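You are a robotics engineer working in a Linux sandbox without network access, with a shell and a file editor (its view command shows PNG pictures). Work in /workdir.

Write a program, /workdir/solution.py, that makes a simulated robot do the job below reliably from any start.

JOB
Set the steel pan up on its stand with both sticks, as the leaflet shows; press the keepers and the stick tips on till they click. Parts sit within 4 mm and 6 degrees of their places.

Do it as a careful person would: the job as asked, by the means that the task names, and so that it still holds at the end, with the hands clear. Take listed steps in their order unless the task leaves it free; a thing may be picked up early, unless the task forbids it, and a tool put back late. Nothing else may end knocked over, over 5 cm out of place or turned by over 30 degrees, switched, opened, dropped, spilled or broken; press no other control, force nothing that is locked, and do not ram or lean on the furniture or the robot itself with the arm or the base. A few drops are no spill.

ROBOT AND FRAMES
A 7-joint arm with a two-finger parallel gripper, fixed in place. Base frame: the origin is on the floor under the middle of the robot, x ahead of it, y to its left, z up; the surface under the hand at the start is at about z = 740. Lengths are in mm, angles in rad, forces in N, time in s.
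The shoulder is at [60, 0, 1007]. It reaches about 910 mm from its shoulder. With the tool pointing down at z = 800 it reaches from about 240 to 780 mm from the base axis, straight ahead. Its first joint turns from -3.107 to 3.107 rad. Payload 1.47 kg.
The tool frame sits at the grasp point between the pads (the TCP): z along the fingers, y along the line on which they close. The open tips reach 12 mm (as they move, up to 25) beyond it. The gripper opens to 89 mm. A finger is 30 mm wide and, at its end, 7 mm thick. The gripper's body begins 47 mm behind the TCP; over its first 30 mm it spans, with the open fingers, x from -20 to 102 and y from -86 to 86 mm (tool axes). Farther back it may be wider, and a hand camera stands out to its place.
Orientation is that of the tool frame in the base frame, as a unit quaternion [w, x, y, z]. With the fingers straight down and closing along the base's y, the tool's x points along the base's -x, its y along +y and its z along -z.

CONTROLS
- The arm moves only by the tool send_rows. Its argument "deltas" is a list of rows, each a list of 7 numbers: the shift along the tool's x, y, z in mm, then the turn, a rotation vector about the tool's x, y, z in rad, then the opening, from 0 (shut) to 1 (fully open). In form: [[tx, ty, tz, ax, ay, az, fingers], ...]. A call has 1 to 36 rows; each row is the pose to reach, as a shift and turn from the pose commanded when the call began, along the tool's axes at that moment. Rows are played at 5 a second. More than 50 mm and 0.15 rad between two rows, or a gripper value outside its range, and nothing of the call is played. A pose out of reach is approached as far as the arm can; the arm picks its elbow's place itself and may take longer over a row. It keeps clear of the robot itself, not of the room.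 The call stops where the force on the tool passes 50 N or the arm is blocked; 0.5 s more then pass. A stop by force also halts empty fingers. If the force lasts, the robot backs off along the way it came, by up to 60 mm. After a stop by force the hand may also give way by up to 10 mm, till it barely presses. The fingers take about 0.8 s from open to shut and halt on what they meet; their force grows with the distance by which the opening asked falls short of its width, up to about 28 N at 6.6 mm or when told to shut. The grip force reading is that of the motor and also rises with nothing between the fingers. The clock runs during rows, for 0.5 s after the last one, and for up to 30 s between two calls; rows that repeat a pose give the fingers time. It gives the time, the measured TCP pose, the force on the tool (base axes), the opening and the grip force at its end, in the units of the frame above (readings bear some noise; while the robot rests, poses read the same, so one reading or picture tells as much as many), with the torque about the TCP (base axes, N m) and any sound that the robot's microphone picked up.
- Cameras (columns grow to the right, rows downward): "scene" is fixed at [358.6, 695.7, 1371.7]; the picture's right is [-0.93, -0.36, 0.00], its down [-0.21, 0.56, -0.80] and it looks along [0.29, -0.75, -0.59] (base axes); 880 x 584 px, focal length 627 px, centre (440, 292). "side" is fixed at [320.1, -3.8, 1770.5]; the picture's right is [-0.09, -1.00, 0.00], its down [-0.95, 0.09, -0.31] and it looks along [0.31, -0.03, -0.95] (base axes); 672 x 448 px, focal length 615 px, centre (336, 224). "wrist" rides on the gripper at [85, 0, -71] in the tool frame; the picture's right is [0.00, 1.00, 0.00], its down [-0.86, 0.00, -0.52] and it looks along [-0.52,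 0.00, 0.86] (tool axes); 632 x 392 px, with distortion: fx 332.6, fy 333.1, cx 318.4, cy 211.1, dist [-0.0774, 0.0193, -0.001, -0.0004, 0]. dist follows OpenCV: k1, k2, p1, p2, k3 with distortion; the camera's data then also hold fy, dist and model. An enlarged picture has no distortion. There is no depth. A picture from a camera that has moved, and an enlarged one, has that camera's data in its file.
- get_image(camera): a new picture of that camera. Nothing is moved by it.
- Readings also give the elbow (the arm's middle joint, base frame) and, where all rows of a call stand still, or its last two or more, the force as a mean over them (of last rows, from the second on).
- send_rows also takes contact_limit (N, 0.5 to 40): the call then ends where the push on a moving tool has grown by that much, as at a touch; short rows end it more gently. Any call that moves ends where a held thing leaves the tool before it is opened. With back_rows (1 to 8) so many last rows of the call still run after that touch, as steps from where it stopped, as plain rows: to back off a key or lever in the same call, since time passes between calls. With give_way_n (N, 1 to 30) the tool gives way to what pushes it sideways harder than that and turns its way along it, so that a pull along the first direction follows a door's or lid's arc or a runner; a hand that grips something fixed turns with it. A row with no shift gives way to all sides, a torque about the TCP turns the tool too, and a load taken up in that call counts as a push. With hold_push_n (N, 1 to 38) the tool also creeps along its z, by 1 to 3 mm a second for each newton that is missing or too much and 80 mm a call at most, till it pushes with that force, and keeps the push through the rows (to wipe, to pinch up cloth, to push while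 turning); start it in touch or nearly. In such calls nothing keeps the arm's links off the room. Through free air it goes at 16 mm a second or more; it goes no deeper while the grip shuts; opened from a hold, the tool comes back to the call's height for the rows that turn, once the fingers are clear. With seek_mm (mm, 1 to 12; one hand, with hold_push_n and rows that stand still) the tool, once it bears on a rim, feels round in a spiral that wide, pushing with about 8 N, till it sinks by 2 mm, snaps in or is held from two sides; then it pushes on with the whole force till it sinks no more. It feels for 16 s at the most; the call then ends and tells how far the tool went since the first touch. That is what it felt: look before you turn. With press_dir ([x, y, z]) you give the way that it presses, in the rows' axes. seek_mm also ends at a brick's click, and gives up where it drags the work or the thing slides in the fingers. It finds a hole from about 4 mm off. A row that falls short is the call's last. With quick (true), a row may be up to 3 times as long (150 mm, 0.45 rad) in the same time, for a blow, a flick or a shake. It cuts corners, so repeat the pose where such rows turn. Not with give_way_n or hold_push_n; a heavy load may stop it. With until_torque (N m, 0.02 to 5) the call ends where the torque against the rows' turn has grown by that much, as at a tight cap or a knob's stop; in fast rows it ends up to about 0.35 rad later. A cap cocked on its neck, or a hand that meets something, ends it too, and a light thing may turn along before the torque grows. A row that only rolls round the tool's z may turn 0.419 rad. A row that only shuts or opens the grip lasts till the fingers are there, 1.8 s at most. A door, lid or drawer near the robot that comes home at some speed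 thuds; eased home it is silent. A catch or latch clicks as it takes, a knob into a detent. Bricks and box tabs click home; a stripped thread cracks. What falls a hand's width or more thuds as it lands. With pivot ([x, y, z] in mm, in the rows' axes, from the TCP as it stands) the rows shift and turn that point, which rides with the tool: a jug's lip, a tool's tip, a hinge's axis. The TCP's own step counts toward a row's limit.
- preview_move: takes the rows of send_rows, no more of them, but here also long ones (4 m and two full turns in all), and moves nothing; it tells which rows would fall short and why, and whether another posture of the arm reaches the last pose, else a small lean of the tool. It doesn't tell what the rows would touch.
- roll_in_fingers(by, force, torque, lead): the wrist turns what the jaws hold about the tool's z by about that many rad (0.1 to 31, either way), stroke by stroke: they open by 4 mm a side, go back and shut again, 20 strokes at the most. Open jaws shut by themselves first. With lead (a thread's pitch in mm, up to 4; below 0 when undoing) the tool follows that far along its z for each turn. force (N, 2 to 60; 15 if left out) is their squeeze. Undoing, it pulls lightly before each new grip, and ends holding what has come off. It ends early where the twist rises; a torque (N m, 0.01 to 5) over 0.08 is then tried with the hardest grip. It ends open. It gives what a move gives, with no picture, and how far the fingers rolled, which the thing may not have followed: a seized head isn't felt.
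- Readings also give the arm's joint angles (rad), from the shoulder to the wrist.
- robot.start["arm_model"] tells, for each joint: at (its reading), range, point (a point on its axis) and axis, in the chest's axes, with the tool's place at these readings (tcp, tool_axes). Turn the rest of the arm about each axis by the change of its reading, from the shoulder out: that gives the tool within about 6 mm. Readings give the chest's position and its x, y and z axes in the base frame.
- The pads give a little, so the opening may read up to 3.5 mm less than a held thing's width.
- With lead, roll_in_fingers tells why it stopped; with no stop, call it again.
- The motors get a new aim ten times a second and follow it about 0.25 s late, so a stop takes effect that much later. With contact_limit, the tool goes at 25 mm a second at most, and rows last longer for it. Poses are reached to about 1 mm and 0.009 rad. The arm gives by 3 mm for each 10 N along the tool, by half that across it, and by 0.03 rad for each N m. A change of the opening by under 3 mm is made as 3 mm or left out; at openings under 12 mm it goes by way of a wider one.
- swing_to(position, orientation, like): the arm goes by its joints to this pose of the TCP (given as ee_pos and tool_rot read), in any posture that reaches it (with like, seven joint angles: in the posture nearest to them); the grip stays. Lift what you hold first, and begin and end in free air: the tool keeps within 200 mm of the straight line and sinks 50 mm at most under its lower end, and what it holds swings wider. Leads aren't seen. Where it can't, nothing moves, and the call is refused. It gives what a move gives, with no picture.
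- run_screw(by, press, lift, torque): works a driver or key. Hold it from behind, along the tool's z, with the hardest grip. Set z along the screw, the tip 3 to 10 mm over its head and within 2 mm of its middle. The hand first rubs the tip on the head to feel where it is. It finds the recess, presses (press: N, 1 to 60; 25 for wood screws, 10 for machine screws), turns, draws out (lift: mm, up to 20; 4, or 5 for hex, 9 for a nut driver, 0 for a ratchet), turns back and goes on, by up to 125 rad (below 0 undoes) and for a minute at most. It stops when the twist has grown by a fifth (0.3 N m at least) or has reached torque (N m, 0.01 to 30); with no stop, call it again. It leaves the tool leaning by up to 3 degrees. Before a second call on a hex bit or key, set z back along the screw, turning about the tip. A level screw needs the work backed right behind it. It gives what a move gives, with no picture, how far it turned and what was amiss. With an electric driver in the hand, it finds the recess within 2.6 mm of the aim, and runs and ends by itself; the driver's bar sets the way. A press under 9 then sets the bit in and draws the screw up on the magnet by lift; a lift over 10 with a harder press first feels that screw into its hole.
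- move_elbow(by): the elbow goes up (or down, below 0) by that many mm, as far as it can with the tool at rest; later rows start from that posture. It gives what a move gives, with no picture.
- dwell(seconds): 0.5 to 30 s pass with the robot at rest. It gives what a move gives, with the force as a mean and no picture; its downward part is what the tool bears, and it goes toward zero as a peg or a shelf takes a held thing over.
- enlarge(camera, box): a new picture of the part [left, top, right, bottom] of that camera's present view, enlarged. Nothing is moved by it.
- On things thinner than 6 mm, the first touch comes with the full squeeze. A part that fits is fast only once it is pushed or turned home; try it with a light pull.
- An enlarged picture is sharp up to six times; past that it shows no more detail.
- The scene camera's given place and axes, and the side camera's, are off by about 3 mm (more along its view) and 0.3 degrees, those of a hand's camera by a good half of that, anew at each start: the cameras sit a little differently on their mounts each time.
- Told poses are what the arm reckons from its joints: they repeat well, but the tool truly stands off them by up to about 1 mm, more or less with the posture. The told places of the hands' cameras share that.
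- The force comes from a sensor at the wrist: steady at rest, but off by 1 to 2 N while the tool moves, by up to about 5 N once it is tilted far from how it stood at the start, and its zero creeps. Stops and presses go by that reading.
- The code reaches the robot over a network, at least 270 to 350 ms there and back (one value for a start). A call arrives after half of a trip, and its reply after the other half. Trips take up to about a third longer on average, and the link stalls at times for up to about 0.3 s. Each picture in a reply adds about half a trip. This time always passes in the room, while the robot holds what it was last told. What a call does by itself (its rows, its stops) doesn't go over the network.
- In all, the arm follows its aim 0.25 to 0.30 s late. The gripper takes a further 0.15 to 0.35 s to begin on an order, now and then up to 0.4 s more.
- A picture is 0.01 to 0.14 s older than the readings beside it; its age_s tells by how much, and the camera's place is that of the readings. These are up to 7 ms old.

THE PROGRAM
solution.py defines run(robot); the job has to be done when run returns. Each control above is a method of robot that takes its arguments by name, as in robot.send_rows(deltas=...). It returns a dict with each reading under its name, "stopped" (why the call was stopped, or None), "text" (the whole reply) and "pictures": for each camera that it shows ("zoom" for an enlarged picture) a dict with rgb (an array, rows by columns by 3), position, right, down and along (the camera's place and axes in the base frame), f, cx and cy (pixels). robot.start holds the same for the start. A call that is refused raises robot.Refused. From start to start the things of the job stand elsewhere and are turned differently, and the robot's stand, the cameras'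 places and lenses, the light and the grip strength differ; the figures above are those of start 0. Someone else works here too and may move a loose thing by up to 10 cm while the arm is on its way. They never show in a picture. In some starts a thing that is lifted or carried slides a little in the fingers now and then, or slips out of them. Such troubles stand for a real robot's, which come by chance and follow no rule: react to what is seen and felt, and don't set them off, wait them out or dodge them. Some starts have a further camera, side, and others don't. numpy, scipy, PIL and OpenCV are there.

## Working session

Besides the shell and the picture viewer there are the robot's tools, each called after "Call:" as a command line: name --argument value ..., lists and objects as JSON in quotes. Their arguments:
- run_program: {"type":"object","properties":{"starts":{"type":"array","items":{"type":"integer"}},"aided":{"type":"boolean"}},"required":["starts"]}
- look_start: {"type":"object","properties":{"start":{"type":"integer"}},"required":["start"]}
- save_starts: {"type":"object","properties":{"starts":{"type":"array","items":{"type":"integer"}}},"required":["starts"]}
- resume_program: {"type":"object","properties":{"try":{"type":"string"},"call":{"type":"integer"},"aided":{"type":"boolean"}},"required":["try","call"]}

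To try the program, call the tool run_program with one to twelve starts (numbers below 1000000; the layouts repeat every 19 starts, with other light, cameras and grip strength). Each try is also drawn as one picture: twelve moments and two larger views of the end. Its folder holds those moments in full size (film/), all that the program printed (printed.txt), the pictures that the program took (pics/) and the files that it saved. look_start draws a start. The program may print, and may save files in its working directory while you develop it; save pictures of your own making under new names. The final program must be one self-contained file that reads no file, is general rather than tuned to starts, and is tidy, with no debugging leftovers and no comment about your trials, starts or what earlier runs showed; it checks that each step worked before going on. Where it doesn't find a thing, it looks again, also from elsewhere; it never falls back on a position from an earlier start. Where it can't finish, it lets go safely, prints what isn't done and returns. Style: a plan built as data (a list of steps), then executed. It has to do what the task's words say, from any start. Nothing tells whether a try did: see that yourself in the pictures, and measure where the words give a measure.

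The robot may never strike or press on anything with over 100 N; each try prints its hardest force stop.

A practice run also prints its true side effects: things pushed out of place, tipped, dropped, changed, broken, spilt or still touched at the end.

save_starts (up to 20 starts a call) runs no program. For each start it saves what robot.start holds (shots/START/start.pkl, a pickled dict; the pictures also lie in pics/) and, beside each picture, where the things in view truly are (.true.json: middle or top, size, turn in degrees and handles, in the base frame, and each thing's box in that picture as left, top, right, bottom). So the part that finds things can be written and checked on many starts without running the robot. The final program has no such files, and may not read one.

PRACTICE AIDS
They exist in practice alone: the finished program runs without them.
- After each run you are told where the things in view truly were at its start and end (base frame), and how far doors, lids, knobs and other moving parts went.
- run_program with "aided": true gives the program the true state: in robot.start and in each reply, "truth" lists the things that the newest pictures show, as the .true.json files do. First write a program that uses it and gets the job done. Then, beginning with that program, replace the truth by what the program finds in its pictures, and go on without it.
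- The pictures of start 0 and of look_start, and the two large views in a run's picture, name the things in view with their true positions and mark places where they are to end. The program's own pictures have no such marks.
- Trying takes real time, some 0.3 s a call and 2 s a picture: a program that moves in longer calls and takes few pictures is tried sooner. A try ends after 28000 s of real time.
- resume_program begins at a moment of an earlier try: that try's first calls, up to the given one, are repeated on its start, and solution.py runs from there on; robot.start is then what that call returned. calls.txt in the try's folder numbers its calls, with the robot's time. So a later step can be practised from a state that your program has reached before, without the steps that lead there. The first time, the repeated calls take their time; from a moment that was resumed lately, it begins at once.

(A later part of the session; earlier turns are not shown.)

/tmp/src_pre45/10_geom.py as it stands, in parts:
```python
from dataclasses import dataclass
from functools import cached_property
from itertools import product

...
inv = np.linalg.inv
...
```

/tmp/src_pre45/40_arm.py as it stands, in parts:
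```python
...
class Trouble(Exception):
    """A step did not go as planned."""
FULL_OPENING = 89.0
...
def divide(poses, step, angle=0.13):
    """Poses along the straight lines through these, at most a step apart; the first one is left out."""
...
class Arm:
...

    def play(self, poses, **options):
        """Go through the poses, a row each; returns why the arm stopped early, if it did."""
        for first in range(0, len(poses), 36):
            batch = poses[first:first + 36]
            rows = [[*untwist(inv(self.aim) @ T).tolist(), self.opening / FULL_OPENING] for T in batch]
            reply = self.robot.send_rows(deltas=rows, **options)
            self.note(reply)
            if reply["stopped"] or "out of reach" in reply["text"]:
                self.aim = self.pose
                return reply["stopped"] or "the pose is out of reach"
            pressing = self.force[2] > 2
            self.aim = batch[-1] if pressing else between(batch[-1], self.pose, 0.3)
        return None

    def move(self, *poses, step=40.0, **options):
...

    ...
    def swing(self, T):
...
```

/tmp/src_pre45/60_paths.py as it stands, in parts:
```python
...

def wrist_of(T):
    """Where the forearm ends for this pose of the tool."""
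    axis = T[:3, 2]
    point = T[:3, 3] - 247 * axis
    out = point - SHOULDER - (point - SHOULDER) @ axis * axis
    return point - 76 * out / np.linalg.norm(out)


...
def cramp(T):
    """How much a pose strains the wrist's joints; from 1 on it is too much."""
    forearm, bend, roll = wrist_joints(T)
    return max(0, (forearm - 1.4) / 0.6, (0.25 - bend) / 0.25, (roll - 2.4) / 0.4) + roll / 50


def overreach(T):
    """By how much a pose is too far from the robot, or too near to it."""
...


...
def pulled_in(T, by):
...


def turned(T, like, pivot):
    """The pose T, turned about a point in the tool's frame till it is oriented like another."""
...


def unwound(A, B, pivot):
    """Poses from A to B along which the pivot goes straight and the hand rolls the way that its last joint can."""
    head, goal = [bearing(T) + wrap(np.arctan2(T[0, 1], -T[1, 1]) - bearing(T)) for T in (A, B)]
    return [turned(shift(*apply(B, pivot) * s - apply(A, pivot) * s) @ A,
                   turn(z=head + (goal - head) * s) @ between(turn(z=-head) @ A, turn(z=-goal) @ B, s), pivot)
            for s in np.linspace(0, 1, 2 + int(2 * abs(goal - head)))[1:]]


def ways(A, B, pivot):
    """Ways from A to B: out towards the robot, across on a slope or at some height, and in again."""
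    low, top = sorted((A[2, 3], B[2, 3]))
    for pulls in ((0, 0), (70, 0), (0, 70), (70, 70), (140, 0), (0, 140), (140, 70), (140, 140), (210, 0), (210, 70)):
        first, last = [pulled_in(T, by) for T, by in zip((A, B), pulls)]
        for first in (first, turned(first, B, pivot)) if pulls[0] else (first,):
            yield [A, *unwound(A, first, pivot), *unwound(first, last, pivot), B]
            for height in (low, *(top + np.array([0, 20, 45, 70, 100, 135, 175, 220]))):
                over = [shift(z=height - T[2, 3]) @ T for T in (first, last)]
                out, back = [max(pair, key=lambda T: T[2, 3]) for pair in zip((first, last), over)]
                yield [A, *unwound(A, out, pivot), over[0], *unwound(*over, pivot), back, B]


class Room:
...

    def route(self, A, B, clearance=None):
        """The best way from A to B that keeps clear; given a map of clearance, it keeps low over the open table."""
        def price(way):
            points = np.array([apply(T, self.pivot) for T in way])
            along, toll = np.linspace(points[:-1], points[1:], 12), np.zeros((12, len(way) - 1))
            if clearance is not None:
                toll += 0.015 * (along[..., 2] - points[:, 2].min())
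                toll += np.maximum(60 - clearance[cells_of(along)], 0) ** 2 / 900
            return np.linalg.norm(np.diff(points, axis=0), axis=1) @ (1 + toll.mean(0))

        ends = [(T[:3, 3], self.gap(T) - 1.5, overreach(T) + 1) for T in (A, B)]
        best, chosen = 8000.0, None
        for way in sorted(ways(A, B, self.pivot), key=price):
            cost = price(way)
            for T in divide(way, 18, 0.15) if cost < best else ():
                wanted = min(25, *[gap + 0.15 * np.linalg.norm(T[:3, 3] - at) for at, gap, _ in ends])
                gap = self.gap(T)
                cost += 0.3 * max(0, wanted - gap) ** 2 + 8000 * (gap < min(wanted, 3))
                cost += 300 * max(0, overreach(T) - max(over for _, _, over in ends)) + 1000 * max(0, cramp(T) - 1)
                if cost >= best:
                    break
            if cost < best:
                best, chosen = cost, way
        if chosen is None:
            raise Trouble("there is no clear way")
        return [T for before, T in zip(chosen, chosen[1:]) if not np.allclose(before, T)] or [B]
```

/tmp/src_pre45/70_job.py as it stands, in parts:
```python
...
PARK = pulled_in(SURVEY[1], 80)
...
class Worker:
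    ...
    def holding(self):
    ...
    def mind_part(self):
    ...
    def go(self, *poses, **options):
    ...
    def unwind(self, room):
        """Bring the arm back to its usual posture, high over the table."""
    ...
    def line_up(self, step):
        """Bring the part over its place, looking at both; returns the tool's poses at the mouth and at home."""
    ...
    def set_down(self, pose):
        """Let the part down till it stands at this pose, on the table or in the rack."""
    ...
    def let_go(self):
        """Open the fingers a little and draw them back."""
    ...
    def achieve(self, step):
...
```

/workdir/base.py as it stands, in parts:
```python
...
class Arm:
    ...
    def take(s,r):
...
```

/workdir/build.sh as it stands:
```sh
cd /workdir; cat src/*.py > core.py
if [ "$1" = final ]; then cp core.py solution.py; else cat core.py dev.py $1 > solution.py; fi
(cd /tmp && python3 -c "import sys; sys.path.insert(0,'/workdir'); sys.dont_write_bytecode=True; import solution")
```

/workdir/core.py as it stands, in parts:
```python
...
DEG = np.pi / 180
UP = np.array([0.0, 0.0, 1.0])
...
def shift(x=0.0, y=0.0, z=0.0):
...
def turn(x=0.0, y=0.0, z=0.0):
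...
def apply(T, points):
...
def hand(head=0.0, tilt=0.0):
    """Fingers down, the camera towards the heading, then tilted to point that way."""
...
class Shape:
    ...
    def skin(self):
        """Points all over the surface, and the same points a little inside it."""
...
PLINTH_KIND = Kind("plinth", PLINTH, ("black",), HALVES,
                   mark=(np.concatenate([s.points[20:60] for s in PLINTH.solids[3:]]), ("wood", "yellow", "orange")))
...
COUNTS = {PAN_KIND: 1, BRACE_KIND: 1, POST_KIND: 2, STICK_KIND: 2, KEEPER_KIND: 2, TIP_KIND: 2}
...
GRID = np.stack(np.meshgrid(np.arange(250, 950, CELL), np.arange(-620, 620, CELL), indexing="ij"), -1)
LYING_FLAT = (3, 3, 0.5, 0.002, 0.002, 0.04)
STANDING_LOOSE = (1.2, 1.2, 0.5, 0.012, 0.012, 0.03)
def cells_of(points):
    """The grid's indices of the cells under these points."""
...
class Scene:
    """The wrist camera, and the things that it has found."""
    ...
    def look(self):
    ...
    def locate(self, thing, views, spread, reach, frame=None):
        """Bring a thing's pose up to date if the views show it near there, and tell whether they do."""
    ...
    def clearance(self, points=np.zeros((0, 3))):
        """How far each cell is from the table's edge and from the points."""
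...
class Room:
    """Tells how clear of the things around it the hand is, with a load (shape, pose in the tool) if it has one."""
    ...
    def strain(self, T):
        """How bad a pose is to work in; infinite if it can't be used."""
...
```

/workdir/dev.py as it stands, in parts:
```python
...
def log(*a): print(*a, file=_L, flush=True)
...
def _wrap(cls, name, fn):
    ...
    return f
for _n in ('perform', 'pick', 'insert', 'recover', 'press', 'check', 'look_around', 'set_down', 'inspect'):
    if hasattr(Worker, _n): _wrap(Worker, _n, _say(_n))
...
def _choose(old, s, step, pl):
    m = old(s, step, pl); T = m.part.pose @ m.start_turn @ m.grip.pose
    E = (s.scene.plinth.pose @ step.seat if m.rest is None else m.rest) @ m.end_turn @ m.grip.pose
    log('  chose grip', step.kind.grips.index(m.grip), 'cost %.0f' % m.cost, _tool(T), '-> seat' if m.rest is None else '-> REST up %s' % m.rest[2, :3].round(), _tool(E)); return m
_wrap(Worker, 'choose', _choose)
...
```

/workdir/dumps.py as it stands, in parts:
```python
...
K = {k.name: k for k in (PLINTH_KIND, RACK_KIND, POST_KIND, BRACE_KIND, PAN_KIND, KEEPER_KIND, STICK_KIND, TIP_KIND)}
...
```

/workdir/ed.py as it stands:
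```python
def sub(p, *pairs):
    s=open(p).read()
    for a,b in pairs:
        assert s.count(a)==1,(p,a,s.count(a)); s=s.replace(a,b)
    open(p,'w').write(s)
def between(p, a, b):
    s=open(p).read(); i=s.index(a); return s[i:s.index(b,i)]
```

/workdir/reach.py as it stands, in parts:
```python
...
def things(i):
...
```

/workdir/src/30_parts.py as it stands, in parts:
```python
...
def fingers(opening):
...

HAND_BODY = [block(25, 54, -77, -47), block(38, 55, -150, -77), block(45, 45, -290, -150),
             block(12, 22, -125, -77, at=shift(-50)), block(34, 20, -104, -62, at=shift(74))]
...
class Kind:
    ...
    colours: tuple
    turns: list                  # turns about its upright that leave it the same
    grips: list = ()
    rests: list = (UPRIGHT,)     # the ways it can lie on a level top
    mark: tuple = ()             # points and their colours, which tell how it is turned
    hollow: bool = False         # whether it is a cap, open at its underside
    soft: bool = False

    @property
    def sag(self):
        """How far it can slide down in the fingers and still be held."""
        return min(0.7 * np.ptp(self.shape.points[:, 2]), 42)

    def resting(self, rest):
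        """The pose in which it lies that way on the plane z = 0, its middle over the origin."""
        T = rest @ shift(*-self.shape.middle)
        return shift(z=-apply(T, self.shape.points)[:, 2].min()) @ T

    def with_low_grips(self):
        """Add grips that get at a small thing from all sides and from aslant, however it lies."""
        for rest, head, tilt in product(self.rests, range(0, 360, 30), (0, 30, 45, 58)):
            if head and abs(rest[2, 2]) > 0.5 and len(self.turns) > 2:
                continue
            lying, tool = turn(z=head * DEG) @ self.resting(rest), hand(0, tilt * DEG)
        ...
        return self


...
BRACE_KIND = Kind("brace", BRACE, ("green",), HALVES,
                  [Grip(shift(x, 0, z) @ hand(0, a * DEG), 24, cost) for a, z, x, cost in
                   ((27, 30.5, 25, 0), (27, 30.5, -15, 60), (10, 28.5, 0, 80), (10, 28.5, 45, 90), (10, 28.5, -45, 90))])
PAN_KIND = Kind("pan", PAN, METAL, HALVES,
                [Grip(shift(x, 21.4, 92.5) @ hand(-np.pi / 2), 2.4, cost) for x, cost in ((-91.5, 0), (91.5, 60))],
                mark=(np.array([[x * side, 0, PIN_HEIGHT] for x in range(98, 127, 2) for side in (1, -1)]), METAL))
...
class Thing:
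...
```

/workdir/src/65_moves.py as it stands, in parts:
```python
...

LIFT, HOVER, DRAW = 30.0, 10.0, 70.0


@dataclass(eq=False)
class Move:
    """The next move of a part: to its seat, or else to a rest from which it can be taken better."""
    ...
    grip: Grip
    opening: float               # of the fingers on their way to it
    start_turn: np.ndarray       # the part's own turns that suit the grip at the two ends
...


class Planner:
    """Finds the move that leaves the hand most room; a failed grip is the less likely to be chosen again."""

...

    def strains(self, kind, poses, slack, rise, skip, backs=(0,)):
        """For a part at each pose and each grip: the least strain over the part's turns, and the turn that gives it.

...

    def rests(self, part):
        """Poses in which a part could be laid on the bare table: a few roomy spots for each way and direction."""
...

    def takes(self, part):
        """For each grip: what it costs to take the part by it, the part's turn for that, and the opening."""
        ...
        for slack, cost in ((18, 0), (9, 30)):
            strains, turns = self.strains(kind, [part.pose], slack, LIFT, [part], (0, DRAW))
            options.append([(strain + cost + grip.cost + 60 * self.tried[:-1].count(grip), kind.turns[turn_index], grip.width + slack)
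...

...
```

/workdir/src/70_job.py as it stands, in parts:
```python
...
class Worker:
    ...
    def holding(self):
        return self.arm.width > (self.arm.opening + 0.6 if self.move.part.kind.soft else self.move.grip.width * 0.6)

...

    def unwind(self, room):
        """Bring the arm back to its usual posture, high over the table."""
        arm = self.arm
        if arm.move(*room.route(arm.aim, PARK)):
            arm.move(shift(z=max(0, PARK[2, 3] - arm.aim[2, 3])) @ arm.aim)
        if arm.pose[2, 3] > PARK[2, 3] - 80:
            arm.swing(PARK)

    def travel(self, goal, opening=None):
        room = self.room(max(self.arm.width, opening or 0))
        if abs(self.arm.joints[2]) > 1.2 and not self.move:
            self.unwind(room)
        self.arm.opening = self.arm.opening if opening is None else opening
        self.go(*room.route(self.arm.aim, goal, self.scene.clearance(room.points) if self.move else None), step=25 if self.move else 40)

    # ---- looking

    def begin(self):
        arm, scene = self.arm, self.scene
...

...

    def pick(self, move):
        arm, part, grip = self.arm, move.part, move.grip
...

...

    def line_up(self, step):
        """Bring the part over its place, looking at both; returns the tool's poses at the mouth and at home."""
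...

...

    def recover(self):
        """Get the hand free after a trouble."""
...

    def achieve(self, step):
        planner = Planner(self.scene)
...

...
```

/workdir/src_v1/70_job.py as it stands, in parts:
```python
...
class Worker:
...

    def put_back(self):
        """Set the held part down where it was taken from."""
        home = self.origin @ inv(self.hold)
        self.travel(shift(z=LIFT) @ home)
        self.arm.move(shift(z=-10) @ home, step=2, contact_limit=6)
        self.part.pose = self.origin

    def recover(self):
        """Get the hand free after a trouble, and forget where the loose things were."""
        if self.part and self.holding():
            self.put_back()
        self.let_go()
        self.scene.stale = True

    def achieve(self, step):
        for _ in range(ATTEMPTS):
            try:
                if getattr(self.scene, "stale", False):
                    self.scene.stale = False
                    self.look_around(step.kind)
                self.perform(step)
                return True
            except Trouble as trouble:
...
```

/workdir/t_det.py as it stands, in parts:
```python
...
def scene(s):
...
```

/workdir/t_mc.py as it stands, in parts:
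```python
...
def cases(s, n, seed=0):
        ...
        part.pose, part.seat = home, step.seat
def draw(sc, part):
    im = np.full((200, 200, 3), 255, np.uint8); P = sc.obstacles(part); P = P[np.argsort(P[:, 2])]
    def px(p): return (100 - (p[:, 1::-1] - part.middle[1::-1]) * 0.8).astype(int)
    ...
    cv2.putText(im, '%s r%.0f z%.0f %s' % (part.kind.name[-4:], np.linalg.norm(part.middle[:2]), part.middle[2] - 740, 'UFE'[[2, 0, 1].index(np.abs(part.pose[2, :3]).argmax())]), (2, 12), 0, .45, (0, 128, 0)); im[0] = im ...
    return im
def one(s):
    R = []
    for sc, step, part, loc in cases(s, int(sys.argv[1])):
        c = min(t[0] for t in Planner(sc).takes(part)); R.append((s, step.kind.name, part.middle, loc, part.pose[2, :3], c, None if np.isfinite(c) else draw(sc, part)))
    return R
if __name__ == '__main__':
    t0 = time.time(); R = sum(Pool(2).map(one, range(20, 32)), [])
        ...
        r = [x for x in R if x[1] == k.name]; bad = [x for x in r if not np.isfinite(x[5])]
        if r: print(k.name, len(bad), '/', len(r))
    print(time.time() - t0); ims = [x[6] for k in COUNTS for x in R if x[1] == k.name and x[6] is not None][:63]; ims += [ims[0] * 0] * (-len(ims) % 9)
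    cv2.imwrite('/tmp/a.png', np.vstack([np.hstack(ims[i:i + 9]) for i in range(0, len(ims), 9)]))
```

View /tmp/a.png

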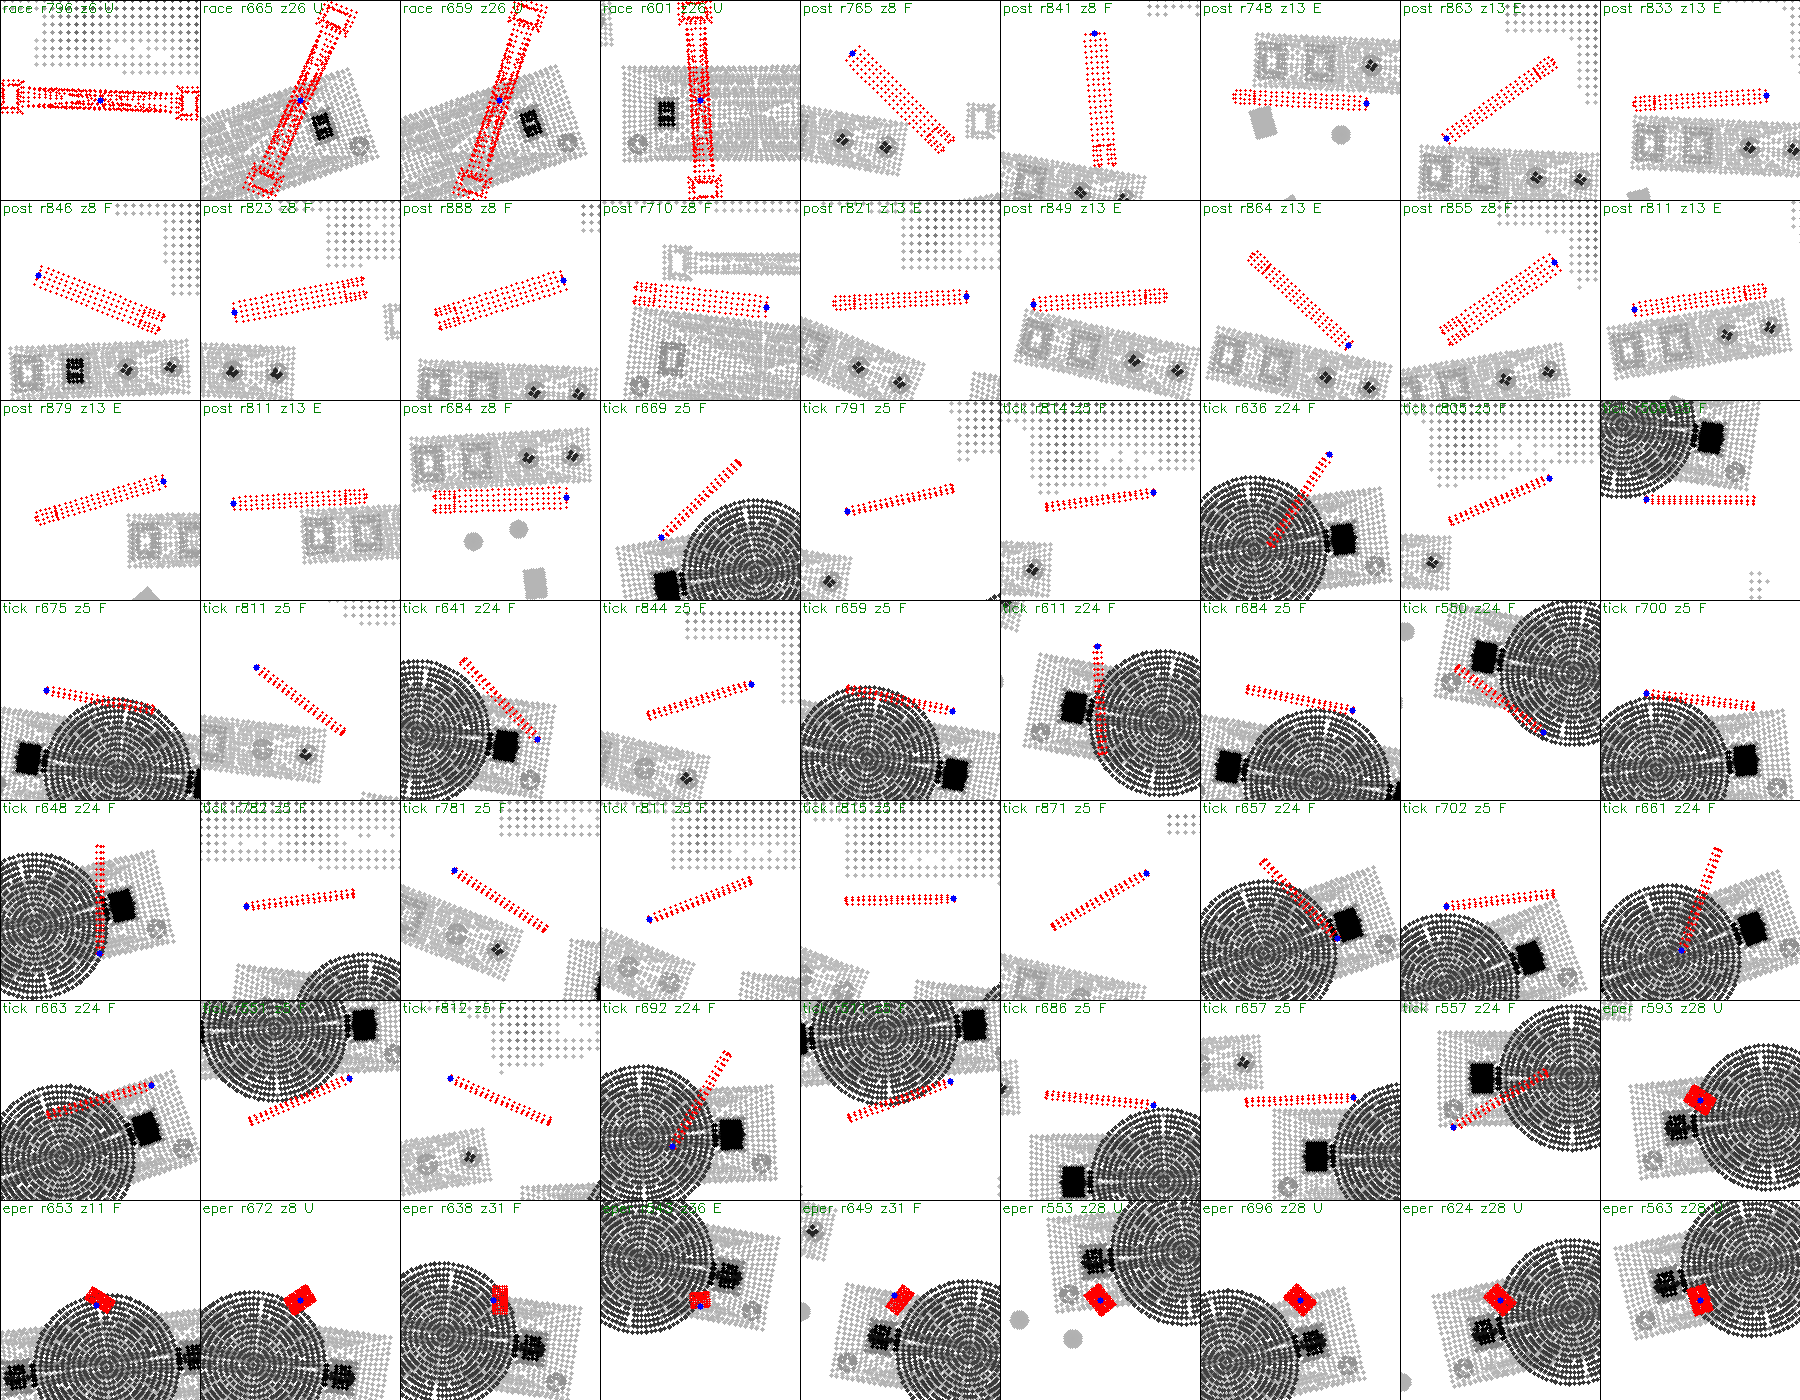

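```bash
cd /workdir && sed -i 's/product(self.rests, range(0, 360, 30), (0, 30, 45, 58))/product(self.rests, (0, 90, 180, 270), (0, 30, 45, 58))/' src/30_parts.py && python3 - <<'E'
from ed import *
s=open('src/65_moves.py').read()
s+='''
    def outlets(self, part):
        """Level shifts that slide a part past what is near it to where it can be taken, each with its cost."""
        points, obstacles = apply(part.pose, part.kind.shape.skin[0]), self.scene.obstacles(part)
        beside = (obstacles[:, 2] > points[:, 2].min() + 4) & (obstacles[:, 2] < points[:, 2].max() + 10)
        tight = self.scene.clearance(obstacles[beside]) < 4
        for angle in range(0, 360, 20):
            way = turn(z=angle * DEG)[:3, 0]
            for length in (35, 70, 110):
                jams = [tight[cells_of(points + way * along)].sum() for along in range(0, length + 1, 5)]
                if max(jams) > jams[0] + 2:
                    break
                cost = min(take[0] for take in self.takes(Thing(part.kind, shift(*way * length) @ part.pose), part))
                if np.isfinite(cost):
                    yield cost + length, way, length

    def stroke(self, part):
        """The poses between which the shut fingertips best rake a part out of a tight place, or None."""
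        points, table = apply(part.pose, part.kind.shape.skin[0]), self.scene.table
        before, after = [Room(self.scene.obstacles(*skip), table, 0) for skip in ([], [part])]
        hands = [hand(head * DEG, tilt * DEG) for head, tilt in product(range(0, 360, 30), (-50, -30, 0, 30, 45, 58))]
        best, chosen = np.inf, None
        for (cost, way, length), tool, share in product(list(self.outlets(part)), hands, (0.5, 0.15, 0.85)):
            frame = np.array([way, np.cross(UP, way), UP])
            load, tips = points @ frame.T, apply(tool, SHUT_FINGERS.skin[0]) @ frame.T
            tips = tips[tips[:, 2] < tips[:, 2].min() + np.ptp(load[:, 2])]
            lane = load[:, 1].min() + share * np.ptp(load[:, 1])
            rear = load[np.abs(load[:, 1] - lane) < np.ptp(tips[:, 1]) / 2 + 3, 0].min()
            offset = [rear - 4 - tips[:, 0].max(), lane - tips[:, 1].mean(), load[:, 2].min() + 3 - tips[:, 2].min()]
            start = shift(*offset @ frame) @ tool
            end = shift(*way * (length + 4)) @ start
            cost += 300 * abs(share - 0.5) + 200 * abs(tool[:3, 2] @ way)
            for room, pose in ((before, start), (after, end), (before, start @ shift(z=-40)), (after, between(start, end, 0.5))):
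                cost += room.strain(pose) if cost < best else 0
            if cost < best:
                best, chosen = cost, (start, end)
        return chosen
'''
open('src/65_moves.py','w').write(s)
sub('src/65_moves.py',
("    def takes(self, part):", "    def takes(self, part, *skip):"),
("slack, LIFT, [part], (0, DRAW))", "slack, LIFT, [part, *skip], (0, DRAW))"))
sub('src/30_parts.py', ("HAND_BODY = [", "SHUT_FINGERS = fingers(0)\nHAND_BODY = ["))
s=open('t_mc.py').read()
s=s.replace("R.append((s, step.kind.name, part.middle, loc, part.pose[2, :3], c, None if np.isfinite(c) else draw(sc, part)))",
"t0 = time.time(); st = None if np.isfinite(c) else Planner(sc).stroke(part); R.append((s, step.kind.name, part.middle, loc, part.pose[2, :3], c, None if np.isfinite(c) else draw(sc, part, st), st, time.time() - t0))")
s=s.replace("def draw(sc, part):","def draw(sc, part, st):").replace("    return im\n","""    if st:
        a, b, c = [tuple(map(int, q)) for q in px(np.array([apply(st[0], [0, 0, 24]), apply(st[1], [0, 0, 24]), apply(st[0], [0, 0, -60])]))]
        cv2.arrowedLine(im, a, b, (0, 200, 0), 2); cv2.line(im, a, c, (255, 120, 0), 3)
    return im
""")
s=s.replace("print(k.name, len(bad), '/', len(r))","print(k.name, len(bad), '/', len(r), 'no stroke', sum(x[7] is None for x in bad), 'max t %.0f' % max(x[8] for x in r))")
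s=s.replace("if x[1] == k.name and x[6] is not None][:63]","if x[1] == k.name and x[6] is not None][::2][:54]")
open('t_mc.py','w').write(s)
E
bash build.sh; timeout 570 python3 t_mc.py 12
```

```text
(no output)
```

```bash
cd /workdir && pkill -f t_mc.py; nproc; cat > t_rake.py <<'E'
"""collect the untakeable cases of t_mc once"""
import sys; sys.argv = ['x', '12']
from t_mc import *
def grab(s):
    out = []
    for sc, step, part, loc in cases(s, 12):
        if not np.isfinite(min(t[0] for t in Planner(sc).takes(part))):
            out.append(dict(things=[(t.kind.name, t.pose.copy(), t.seat) for t in sc.things], part=sc.things.index(part), table=sc.table, clutter=sc.clutter, ground=np.packbits(sc.ground)))
    return out
if __name__ == '__main__':
    R = sum(Pool(2).map(grab, range(20, 32)), []); pickle.dump(R, open('tight.pkl', 'wb')); print(len(R))
E
time timeout 500 python3 t_rake.py
```

```text
2
110
real	3m13.370s
user	6m16.048s
sys	0m2.167s
```

```bash
cd /workdir && cat > t_rake2.py <<'E'
import os; os.environ['OMP_NUM_THREADS'] = os.environ['OPENBLAS_NUM_THREADS'] = '1'
import sys; A = sys.argv[1:]; sys.argv = ['x', '12']
from t_mc import *
from dumps import K
cv2.setNumThreads(1)
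def build(d):
    sc = Scene(None); sc.things = [Thing(K[n], p, s) for n, p, s in d['things']]; sc.table, sc.clutter = d['table'], d['clutter']
    sc.plinth = next(t for t in sc.things if t.kind is PLINTH_KIND)
    sc.ground = np.unpackbits(d['ground'])[:GRID.size // 2].reshape(GRID.shape[:2]) > 0
    return sc, sc.things[d['part']]
def one(d):
    sc, part = build(d); t0 = time.time(); st = Planner(sc).stroke(part)
    return part.kind.name, st is not None, time.time() - t0, draw(sc, part, st)
if __name__ == '__main__':
    D = pickle.load(open('tight.pkl', 'rb'))
    if A[0] == 'prof':
        import cProfile, pstats; pr = cProfile.Profile(); pr.enable(); r = [one(d)[:3] for d in D[3:40:12]]; pr.disable(); print(r)
        pstats.Stats(pr).sort_stats('cumtime').print_stats('core.py', 9)
    else:
        R = Pool(2).map(one, D[::int(A[0])], 1)
        for k in COUNTS:
            r = [x for x in R if x[0] == k.name]
            if r: print(k.name, sum(x[1] for x in r), 'of', len(r), 'have a stroke; max t %.0f' % max(x[2] for x in r))
        ims = [x[3] for k in COUNTS for x in R if x[0] == k.name][:56]; ims += [ims[0] * 0] * (-len(ims) % 8)
        cv2.imwrite('/tmp/a.png', np.vstack([np.hstack(ims[i:i + 8]) for i in range(0, len(ims), 8)]))
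E
timeout 300 python3 t_rake2.py prof | cut -c1-150 | grep -v '^$'
```

```text
[('stick', False, 11.152885675430298), ('stick', True, 2.6295204162597656), ('keeper', False, 11.849158525466919), ('stick tip', False, 33.04521226882
         13941672 function calls (13922829 primitive calls) in 59.024 seconds
   Ordered by: cumulative time
   List reduced from 213 to 36 due to restriction <'core.py'>
   List reduced from 36 to 9 due to restriction <9>
   ncalls  tottime  percall  cumtime  percall filename:lineno(function)
        4    0.941    0.235   58.675   14.669 /workdir/core.py:1155(stroke)
   115330    2.128    0.000   47.804    0.000 /workdir/core.py:1016(strain)
    26633   20.295    0.001   41.381    0.002 /workdir/core.py:1003(gap)
       69    0.018    0.000   33.352    0.483 /workdir/core.py:1140(outlets)
       93    0.030    0.000   33.229    0.357 /workdir/core.py:1110(takes)
      186    0.557    0.003   33.192    0.178 /workdir/core.py:1079(strains)
   120764    4.458    0.000    4.492    0.000 /workdir/core.py:38(apply)
    33186    0.090    0.000    4.312    0.000 /workdir/core.py:940(cramp)
    33186    1.952    0.000    4.212    0.000 /workdir/core.py:926(wrist_joints)
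```

```bash
cd /workdir && python3 - <<'E'
from ed import *
sub('src/65_moves.py', ("        for angle in range(0, 360, 20):\n", "        for angle in range(0, 360, 30):\n"),
("for length in (35, 70, 110):", "for length in (45, 95):"))
E
bash build.sh; time timeout 560 python3 t_rake2.py 2
```

```text
brace 1 of 1 have a stroke; max t 1
fork post 4 of 9 have a stroke; max t 1
stick 9 of 17 have a stroke; max t 16
keeper 6 of 16 have a stroke; max t 9
stick tip 1 of 12 have a stroke; max t 21
real	2m59.509s
user	4m29.073s
sys	1m16.387s
```

View /tmp/a.png

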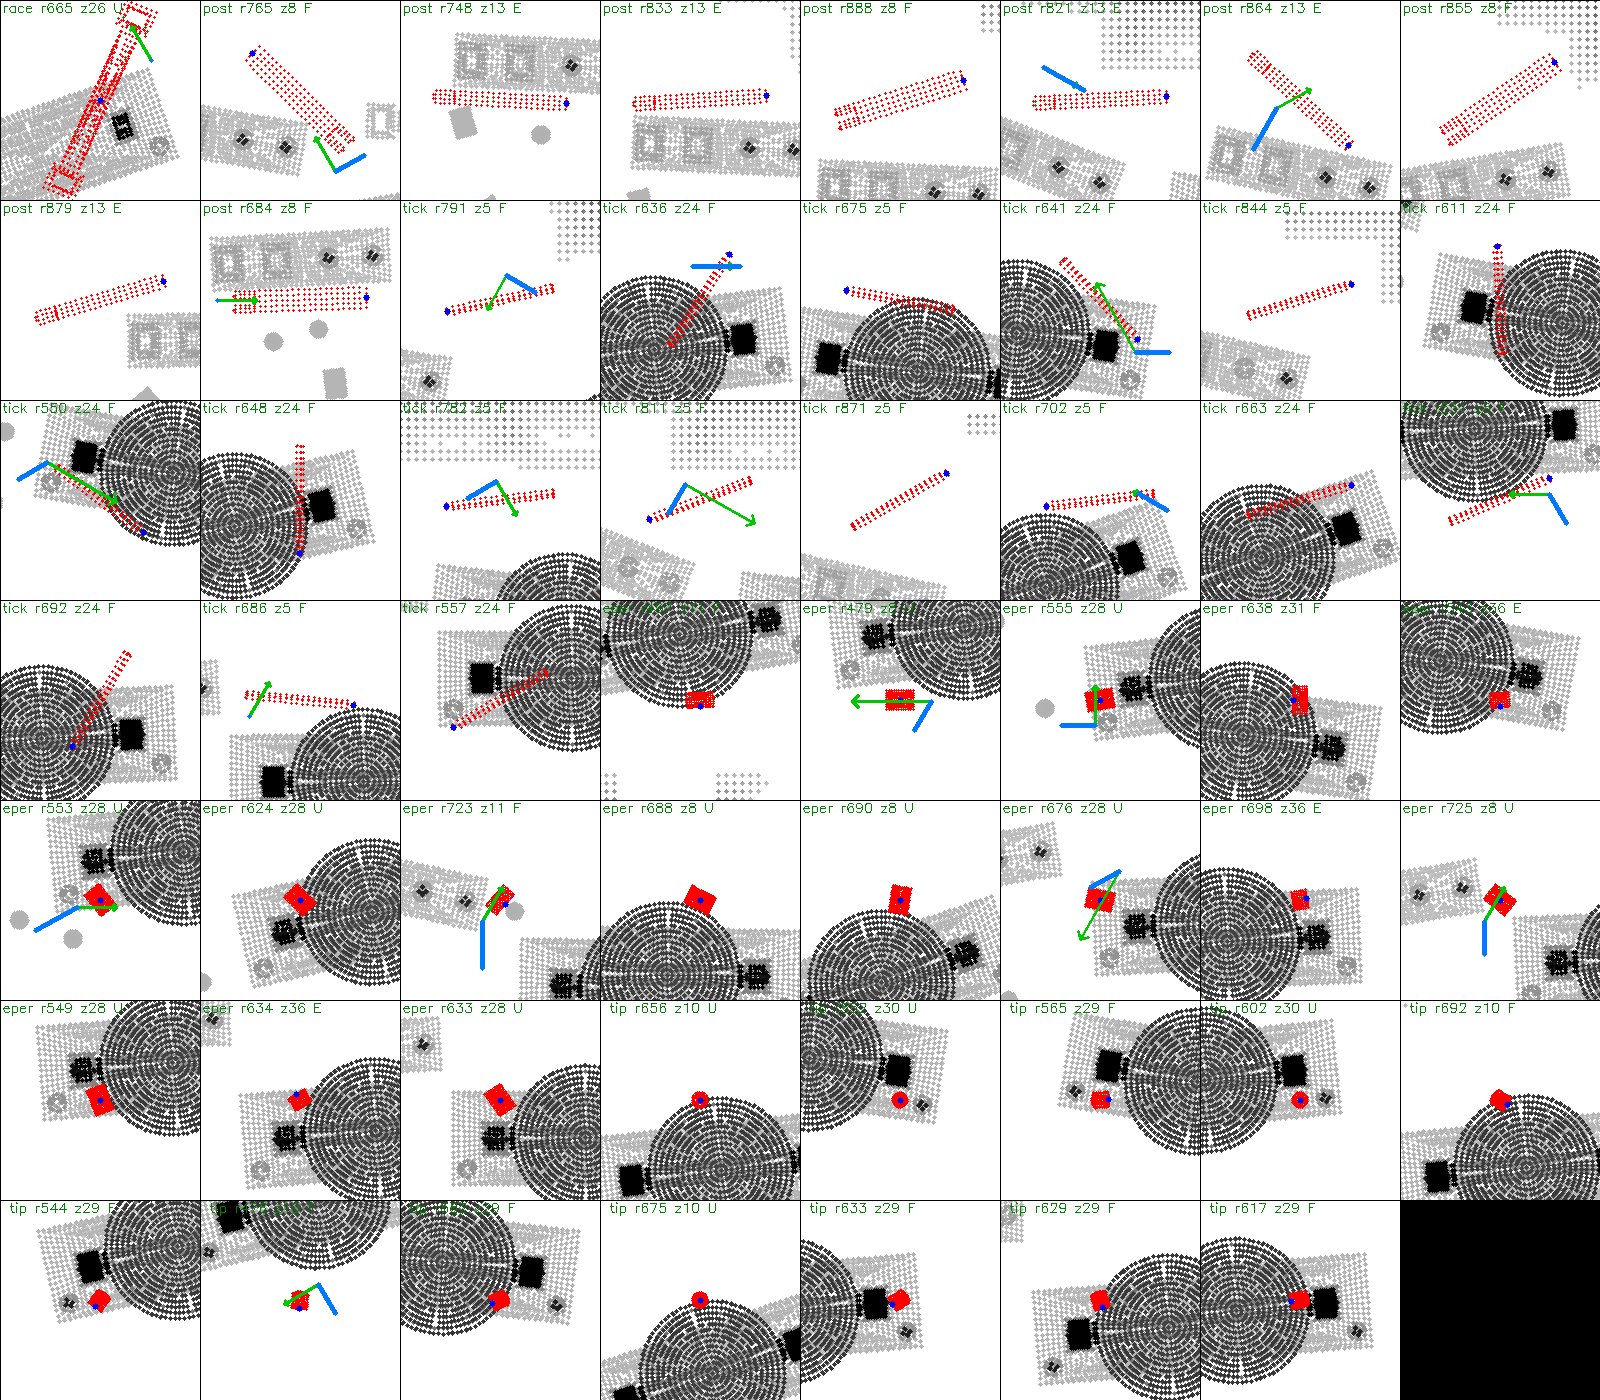

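```bash
cd /workdir && python3 - <<'E'
from ed import *
s=open('src/65_moves.py').read()
open('src/65_moves.py','w').write(s[:s.index("\n    def outlets(")])
sub('src/30_parts.py', ("SHUT_FINGERS = fingers(0)\n", ""))
sub('src/10_geom.py', ("from dataclasses import dataclass\nfrom functools import cached_property\n", "from dataclasses import dataclass, replace\nfrom functools import cache, cached_property\n"))
sub('src/60_paths.py',
("(0.25 - bend) / 0.25", "(0.35 - bend) / 0.2"),
("""def unwound(""", '''def skewed(T, angle):
    """The pose T, turned about the upright through the pads."""
    return turned(T, turn(z=angle) @ T, [0, 0, 18])


def unwound('''),
("""    for pulls in ((0, 0), (70, 0), (0, 70), (70, 70), (140, 0), (0, 140), (140, 70), (140, 140), (210, 0), (210, 70)):
""", """    for pulls in (*product((0, 70, 140, 210), (0, 70)), (0, 140), (140, 140), (-30, 0), (0, -30)):
"""),
("""    def route(self""", '''    def visit(self, T, rise, backs=(0,)):
        """The strain of reaching in to a pose and rising from it, after drawing back by one of backs."""
        strain = self.strain(T)
        if np.isfinite(strain):
            strain += min(back + self.strain(shift(z=rise) @ T @ shift(z=-back)) for back in backs)
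            strain += max(0, 5 - self.gap(T @ shift(z=-30))) ** 2
        return strain

    def way_up(self, T, rise):
        """The poses that lift a load clear; where something is over it, they draw it out from there first."""
        def risk(way):
            gap = min(self.gap(pose) for pose in divide(way, 6))
            return 100 * max(0, 3 - gap) + 25 * overreach(way[-1]) + np.linalg.norm((way[1] - way[0])[:3, 3])

        first = shift(z=6) @ T
        outs = [first @ shift(z=-back) for back in (0, DRAW / 2, DRAW)]
        outs += [shift(by * np.cos(a), by * np.sin(a)) @ first for by in (25, 55) for a in np.arange(8) * np.pi / 4]
        return min(([first, out, shift(z=rise - 6) @ out] for out in outs), key=risk)

    def route(self'''),
("""def wrist_of(T):""", """LIFT, HOVER, DRAW = 30.0, 10.0, 70.0


def wrist_of(T):"""))
sub('src/65_moves.py',
("LIFT, HOVER, DRAW = 30.0, 10.0, 70.0\n", "SKEWS = np.array([-55, -30, 30, 55]) * DEG\n"),
(between('src/65_moves.py', "    opening: float  ", "class Planner"),
'''    opening: float = 0.0         # of the fingers on their way to it
    skew: float = 0.0            # how far they come in turned from the grip; the part turns as they close
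    start_turn: np.ndarray = None    # the part's own turns that suit the grip at the two ends
    end_turn: np.ndarray = None
    rest: np.ndarray = None

    @property
    def tool(self):
        return skewed(self.part.pose @ self.grip.pose, self.skew)


'''),
(between('src/65_moves.py', "    def strains(", "    def rests("),
'''    def rooms(self, *skip):
        """A function that gives the room of the empty hand by its opening."""
        points = self.scene.obstacles(*skip)
        return cache(lambda opening: Room(points, self.scene.table, opening))

    def strains(self, kind, poses, slack, rise, skip):
        """For a part at each pose and each grip: the least strain over the part's turns, and which turn gives it."""
        room = self.rooms(*skip)
        table = np.array([[[room(grip.width + slack).visit(pose @ spin @ grip.pose, rise + kind.sag)
                            for spin in kind.turns] for grip in kind.grips] for pose in poses])
        return table.min(2), table.argmin(2)

'''))
s=open('src/65_moves.py').read()
s=s[:s.index("    def takes(")]+'''    def takes(self, part, skews):
        """For each grip, the best way to take the part by it."""
        kind, room, moves = part.kind, self.rooms(part), []
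        points = apply(part.pose, kind.shape.skin[0])
        for grip in kind.grips:
            best = Move(np.inf, part, grip)
            laden = Room(room(0).points, self.scene.table, grip.width, (kind.shape, inv(grip.pose)))
            for spin, skew in product(kind.turns, skews):
                tool, width = skewed(part.pose @ spin @ grip.pose, skew), grip.width
                if skew:
                    x, y, z = np.abs(apply(inv(tool), points)).T
                    width = round(2 * y[(x < 17) & (z < 27)].max(initial=width / 2))
                for slack, cost in ((18, 0), (9, 30)):
                    cost += room(width + slack).visit(tool, LIFT + kind.sag, (0, DRAW))
                    cost += grip.cost + 100 * abs(skew) + 60 * self.tried[:-1].count(grip)
                    if cost < best.cost and width + slack < FULL_OPENING and (not skew or laden.gap(tool) > -3):
                        best = Move(cost, part, grip, width + slack, skew, spin)
            moves.append(best)
        return moves

    def next_move(self, part, home, depth, skip):
        """The best move for a part that is to end at home; skip are things that the hand may come close to there."""
        kind, takes = part.kind, self.takes(part, [0])
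        if all(np.isinf(take.cost) for take in takes) and not part.racked:
            takes = self.takes(part, SKEWS)
        here = np.array([take.cost for take in takes])
        (there,), (turns,) = self.strains(kind, [home], 8, depth + HOVER, [part, *skip])
        total = here + there + [np.inf if take.skew else 0 for take in takes]
        g = total.argmin()
        direct = replace(takes[g], cost=total[g], end_turn=kind.turns[turns[g]])
        rests = list(self.rests(part)) if direct.cost > 520 and np.isfinite(here.min()) else []
        if not rests:
            return direct
        costs, turns = self.strains(kind, rests, 18, LIFT, [part])
        taking = costs + [grip.cost for grip in kind.grips]
        onward = (taking + there).min(1)
        onward = np.minimum(onward, (taking + (costs + onward[:, None]).min(0)).min(1) + 200)
        onward += [np.linalg.norm(rest[:3, 3] - part.middle) / 10 for rest in rests]
        total = here + costs + onward[:, None] + 200
        r, g = np.unravel_index(total.argmin(), total.shape)
        by_rest = replace(takes[g], cost=total[r, g], end_turn=kind.turns[turns[r, g]], rest=rests[r])
        return min(direct, by_rest, key=lambda move: move.cost)
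'''
open('src/65_moves.py','w').write(s)
sub('src/40_arm.py',
("""    def play(self""", '''    @property
    def wound_up(self):
        """Whether the elbow has swung far aside or the wrist has flipped over."""
        return abs(self.joints[2]) > 1.2 or abs(self.joints[4]) > 2.3 or self.joints[5] < 0

    def play(self'''))
sub('src/70_job.py',
("self.arm.opening + 0.6 if", "self.arm.opening + 0.45 if"),
(between('src/70_job.py', "    def unwind(", "    # ---- looking"),
'''    def unwind(self, room):
        """Bring the arm back to its usual posture, high over the table."""
        arm, high = self.arm, shift(z=0.8 * self.move.part.kind.shape.size if self.move else 0) @ PARK
        if arm.move(*room.route(arm.aim, high), step=25):
            arm.move(shift(z=max(0, high[2, 3] - arm.aim[2, 3])) @ arm.aim)
        if arm.pose[2, 3] > high[2, 3] - 80:
            arm.swing(high)
        self.mind_part()

    def travel(self, goal, opening=None):
        arm, room = self.arm, self.room(max(self.arm.width, opening or 0))
        if arm.wound_up and not (self.move and self.move.part.kind in (PAN_KIND, BRACE_KIND)):
            self.unwind(room)
        arm.opening = arm.opening if opening is None else opening
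        way = room.route(arm.aim, goal, self.scene.clearance(room.points) if self.move else None)
        self.go(*way, step=25 if self.move else 40)

'''),
(between('src/70_job.py', "    def pick(", "    def line_up("),
'''    def reach(self, move):
        """Bring the open fingers round the part, looking at it twice on the way."""
        arm, part, room = self.arm, move.part, self.room(move.opening)
        near = 48 if part.racked or part.kind is PAN_KIND else 28
        above = max(move.tool @ shift(z=-near - 45), shift(z=45) @ move.tool @ shift(z=-near),
                    key=lambda T: min(room.gap(T), 4))
        self.travel(pulled_in(above, 2 * overreach(above)), move.opening)
        for back, reach in ((near, 8), (0, 4)):
            spread, frame = (STANDING_LOOSE, None) if part.racked else (LYING_FLAT, shift(*part.middle))
            if not self.scene.locate(part, [self.scene.look()], spread, reach, frame):
                self.scene.things.remove(part)
                raise Trouble(f"the {part.kind.name} is not where it was")
            if back:
                self.go(move.tool @ shift(z=-back), step=15)
        if arm.move(move.tool @ shift(z=2 - near), move.tool, step=3, contact_limit=4):
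            if np.linalg.norm((arm.pose - move.tool)[:3, 3]) > 4:
                raise Trouble(f"the fingers don't get to the {part.kind.name}")
            arm.move(shift(z=1) @ arm.aim)

    def pick(self, move):
        arm, part, grip = self.arm, move.part, move.grip
        part.pose = part.pose @ move.start_turn
        self.reach(move)
        gently = part.kind.soft and not move.skew
        arm.grip(grip.width - 2.5 if gently else 0)
        for _ in range(4):
            if gently and not arm.opening + 0.45 < arm.width < grip.width + 1:
                arm.grip(arm.opening)
        self.move, self.origin = move, move.tool @ inv(grip.pose)
        self.grasp = self.hold = inv(grip.pose)
        if not self.holding() or arm.width > (move.opening - 6 if move.skew else grip.width + 2):
            self.move = None
            raise Trouble(f"the fingers closed to {arm.width} mm on the {part.kind.name}")
        rise = LIFT + part.kind.sag
        self.go(*[shift(z=rise) @ arm.aim] if part.racked else self.room(arm.width).way_up(arm.aim, rise), step=6)

'''),
(between('src/70_job.py', "    def recover(", "    def achieve("),
'''    def put_back(self):
        """Set the part down where it was taken from or, failing that, on what is under it."""
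        arm, part = self.arm, self.move.part
        try:
            arm.move(shift(z=LIFT + part.kind.sag) @ arm.aim, step=6, contact_limit=8)
            self.mind_part()
            self.set_down(self.origin)
        except Trouble as trouble:
            print(f"Putting it back: {trouble}")
            if self.move:
                arm.move(shift(z=self.scene.table - arm.aim[2, 3]) @ arm.aim, step=4, contact_limit=3)
        if self.move and part.kind.hollow:
            self.scene.things.remove(part)

    def recover(self):
        """Get the hand free after a trouble."""
        self.stale = True
        if self.move:
            self.put_back()
        self.let_go()

'''))
s=open('t_mc.py').read()
s=s.replace("c = min(t[0] for t in Planner(sc).takes(part))","c = min(t.cost for t in Planner(sc).takes(part, [0]))").replace("Planner(sc).stroke(part)","None"); open('t_mc.py','w').write(s)
s=open('t_rake2.py').read()
s=s.replace("st = Planner(sc).stroke(part)","P = Planner(sc); m = min(P.takes(part, [0]), key=lambda m: m.cost); m = m if np.isfinite(m.cost) else min(P.takes(part, SKEWS), key=lambda m: m.cost); T = np.isfinite(m.cost) and skewed(part.pose @ m.start_turn @ m.grip.pose, m.skew); st = (T @ shift(y=-m.opening / 2), T @ shift(y=m.opening / 2)) if np.isfinite(m.cost) else None").replace('a stroke','a grip')
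open('t_rake2.py','w').write(s)
sub('dev.py', ("log('  chose grip', step.kind.grips.index(m.grip), 'cost %.0f' % m.cost,", "log('  chose grip', step.kind.grips.index(m.grip), 'cost %.0f' % m.cost + (' SKEW %.0f' % (m.skew / DEG) if m.skew else ''),"),
("T = m.part.pose @ m.start_turn @ m.grip.pose", "T = skewed(m.part.pose @ m.start_turn @ m.grip.pose, m.skew)"),
("'set_down', 'inspect')", "'set_down', 'inspect', 'unwind')"))
open('dev.py','a').write('''
def _wayup(old, s, T, rise):
    r = old(s, T, rise)
    if np.linalg.norm((r[1] - r[0])[:3, 3]) > 1: log('  DRAWN', (r[1] - r[0])[:3, 3].round())
    return r
_wrap(Room, 'way_up', _wayup)
''')
E
bash build.sh; time timeout 560 python3 t_rake2.py 2
```

```text
brace 1 of 1 have a grip; max t 0
fork post 2 of 9 have a grip; max t 1
stick 10 of 17 have a grip; max t 3
keeper 8 of 16 have a grip; max t 2
stick tip 3 of 12 have a grip; max t 7/workdir/core.py:380: RuntimeWarning: invalid value encountered in sqrt
  return np.sqrt(55 ** 2 - (opening / 2 - 9) ** 2) - 29.85
/workdir/core.py:380: RuntimeWarning: invalid value encountered in sqrt
  return np.sqrt(55 ** 2 - (opening / 2 - 9) ** 2) - 29.85

real	1m2.028s
user	1m39.706s
sys	0m19.752s
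```

```bash
cd /workdir && python3 - <<'E'
from ed import *
sub('src/65_moves.py',
("""                for slack, cost in ((18, 0), (9, 30)):
""", """                for slack, cost in ((18, 0), (9, 30)) if width < FULL_OPENING - 18 else ():
"""),
(" and width + slack < FULL_OPENING and (not skew", " and (not skew"))
sub('src/70_job.py',
("""        self.go(*[shift(z=rise) @ arm.aim] if part.racked else self.room(arm.width).way_up(arm.aim, rise), step=6)
""", """        way = [shift(z=rise) @ arm.aim] if part.racked else self.room(arm.width).way_up(arm.aim, rise)
        self.go(*way, step=6)
"""))
E
bash build.sh; cat t_plan.py
```

```text
from t_det import *
for s in map(int,sys.argv[1:]):
    sc,views,T=scene(s); w=Worker.__new__(Worker); w.scene=sc; w.move=None; at=SURVEY[2]; out=[]; t0=time.time()
    for st in PLAN:
        m=w.choose(st,Planner(sc)); part=m.part; G=part.pose@m.start_turn@m.grip.pose; k=st.kind
        r1=w.room(m.opening); g0=w.room(m.opening,part).gap(G)
        try: a=r1.route(at,G@shift(z=-80))
        except Trouble: a=None
        w.move,w.hold=m,inv(m.grip.pose); H=sc.plinth.pose@st.seat@m.end_turn@m.grip.pose; r=w.room(m.grip.width)
        try:
            V=sc.plinth.pose@shift(0,-st.from_front,st.depth+10+k.sag)@inv(sc.plinth.pose)@H
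            b=r.route(shift(z=LIFT+k.sag)@G,V,sc.clearance(r.points)); b+=r.route(V,shift(z=st.depth+10+k.sag)@H,sc.clearance(r.points)); P=np.array([x[:3,3] for x in divide([shift(z=LIFT+k.sag)@G,*b],5,9)]); hb='%d/%d/%d'%(max(x[2,3] for x in b)-H[2,3]-st.depth-18, P[:,0].min(), 5*len(P))
        except Trouble: hb='NONE'
        w.move=None; g1=w.room(m.grip.width+6,part).gap(H); part.pose=H@inv(m.grip.pose); part.seat=st.seat; at=H@shift(z=-60)
        out.append('%s %s%s%s'%(k.name[-3:],hb,'' if a else ' NOWAY','' if m.rest is None else ' REST'))
    print(s,'%.0fs'%(time.time()-t0),'|'.join(out))
```

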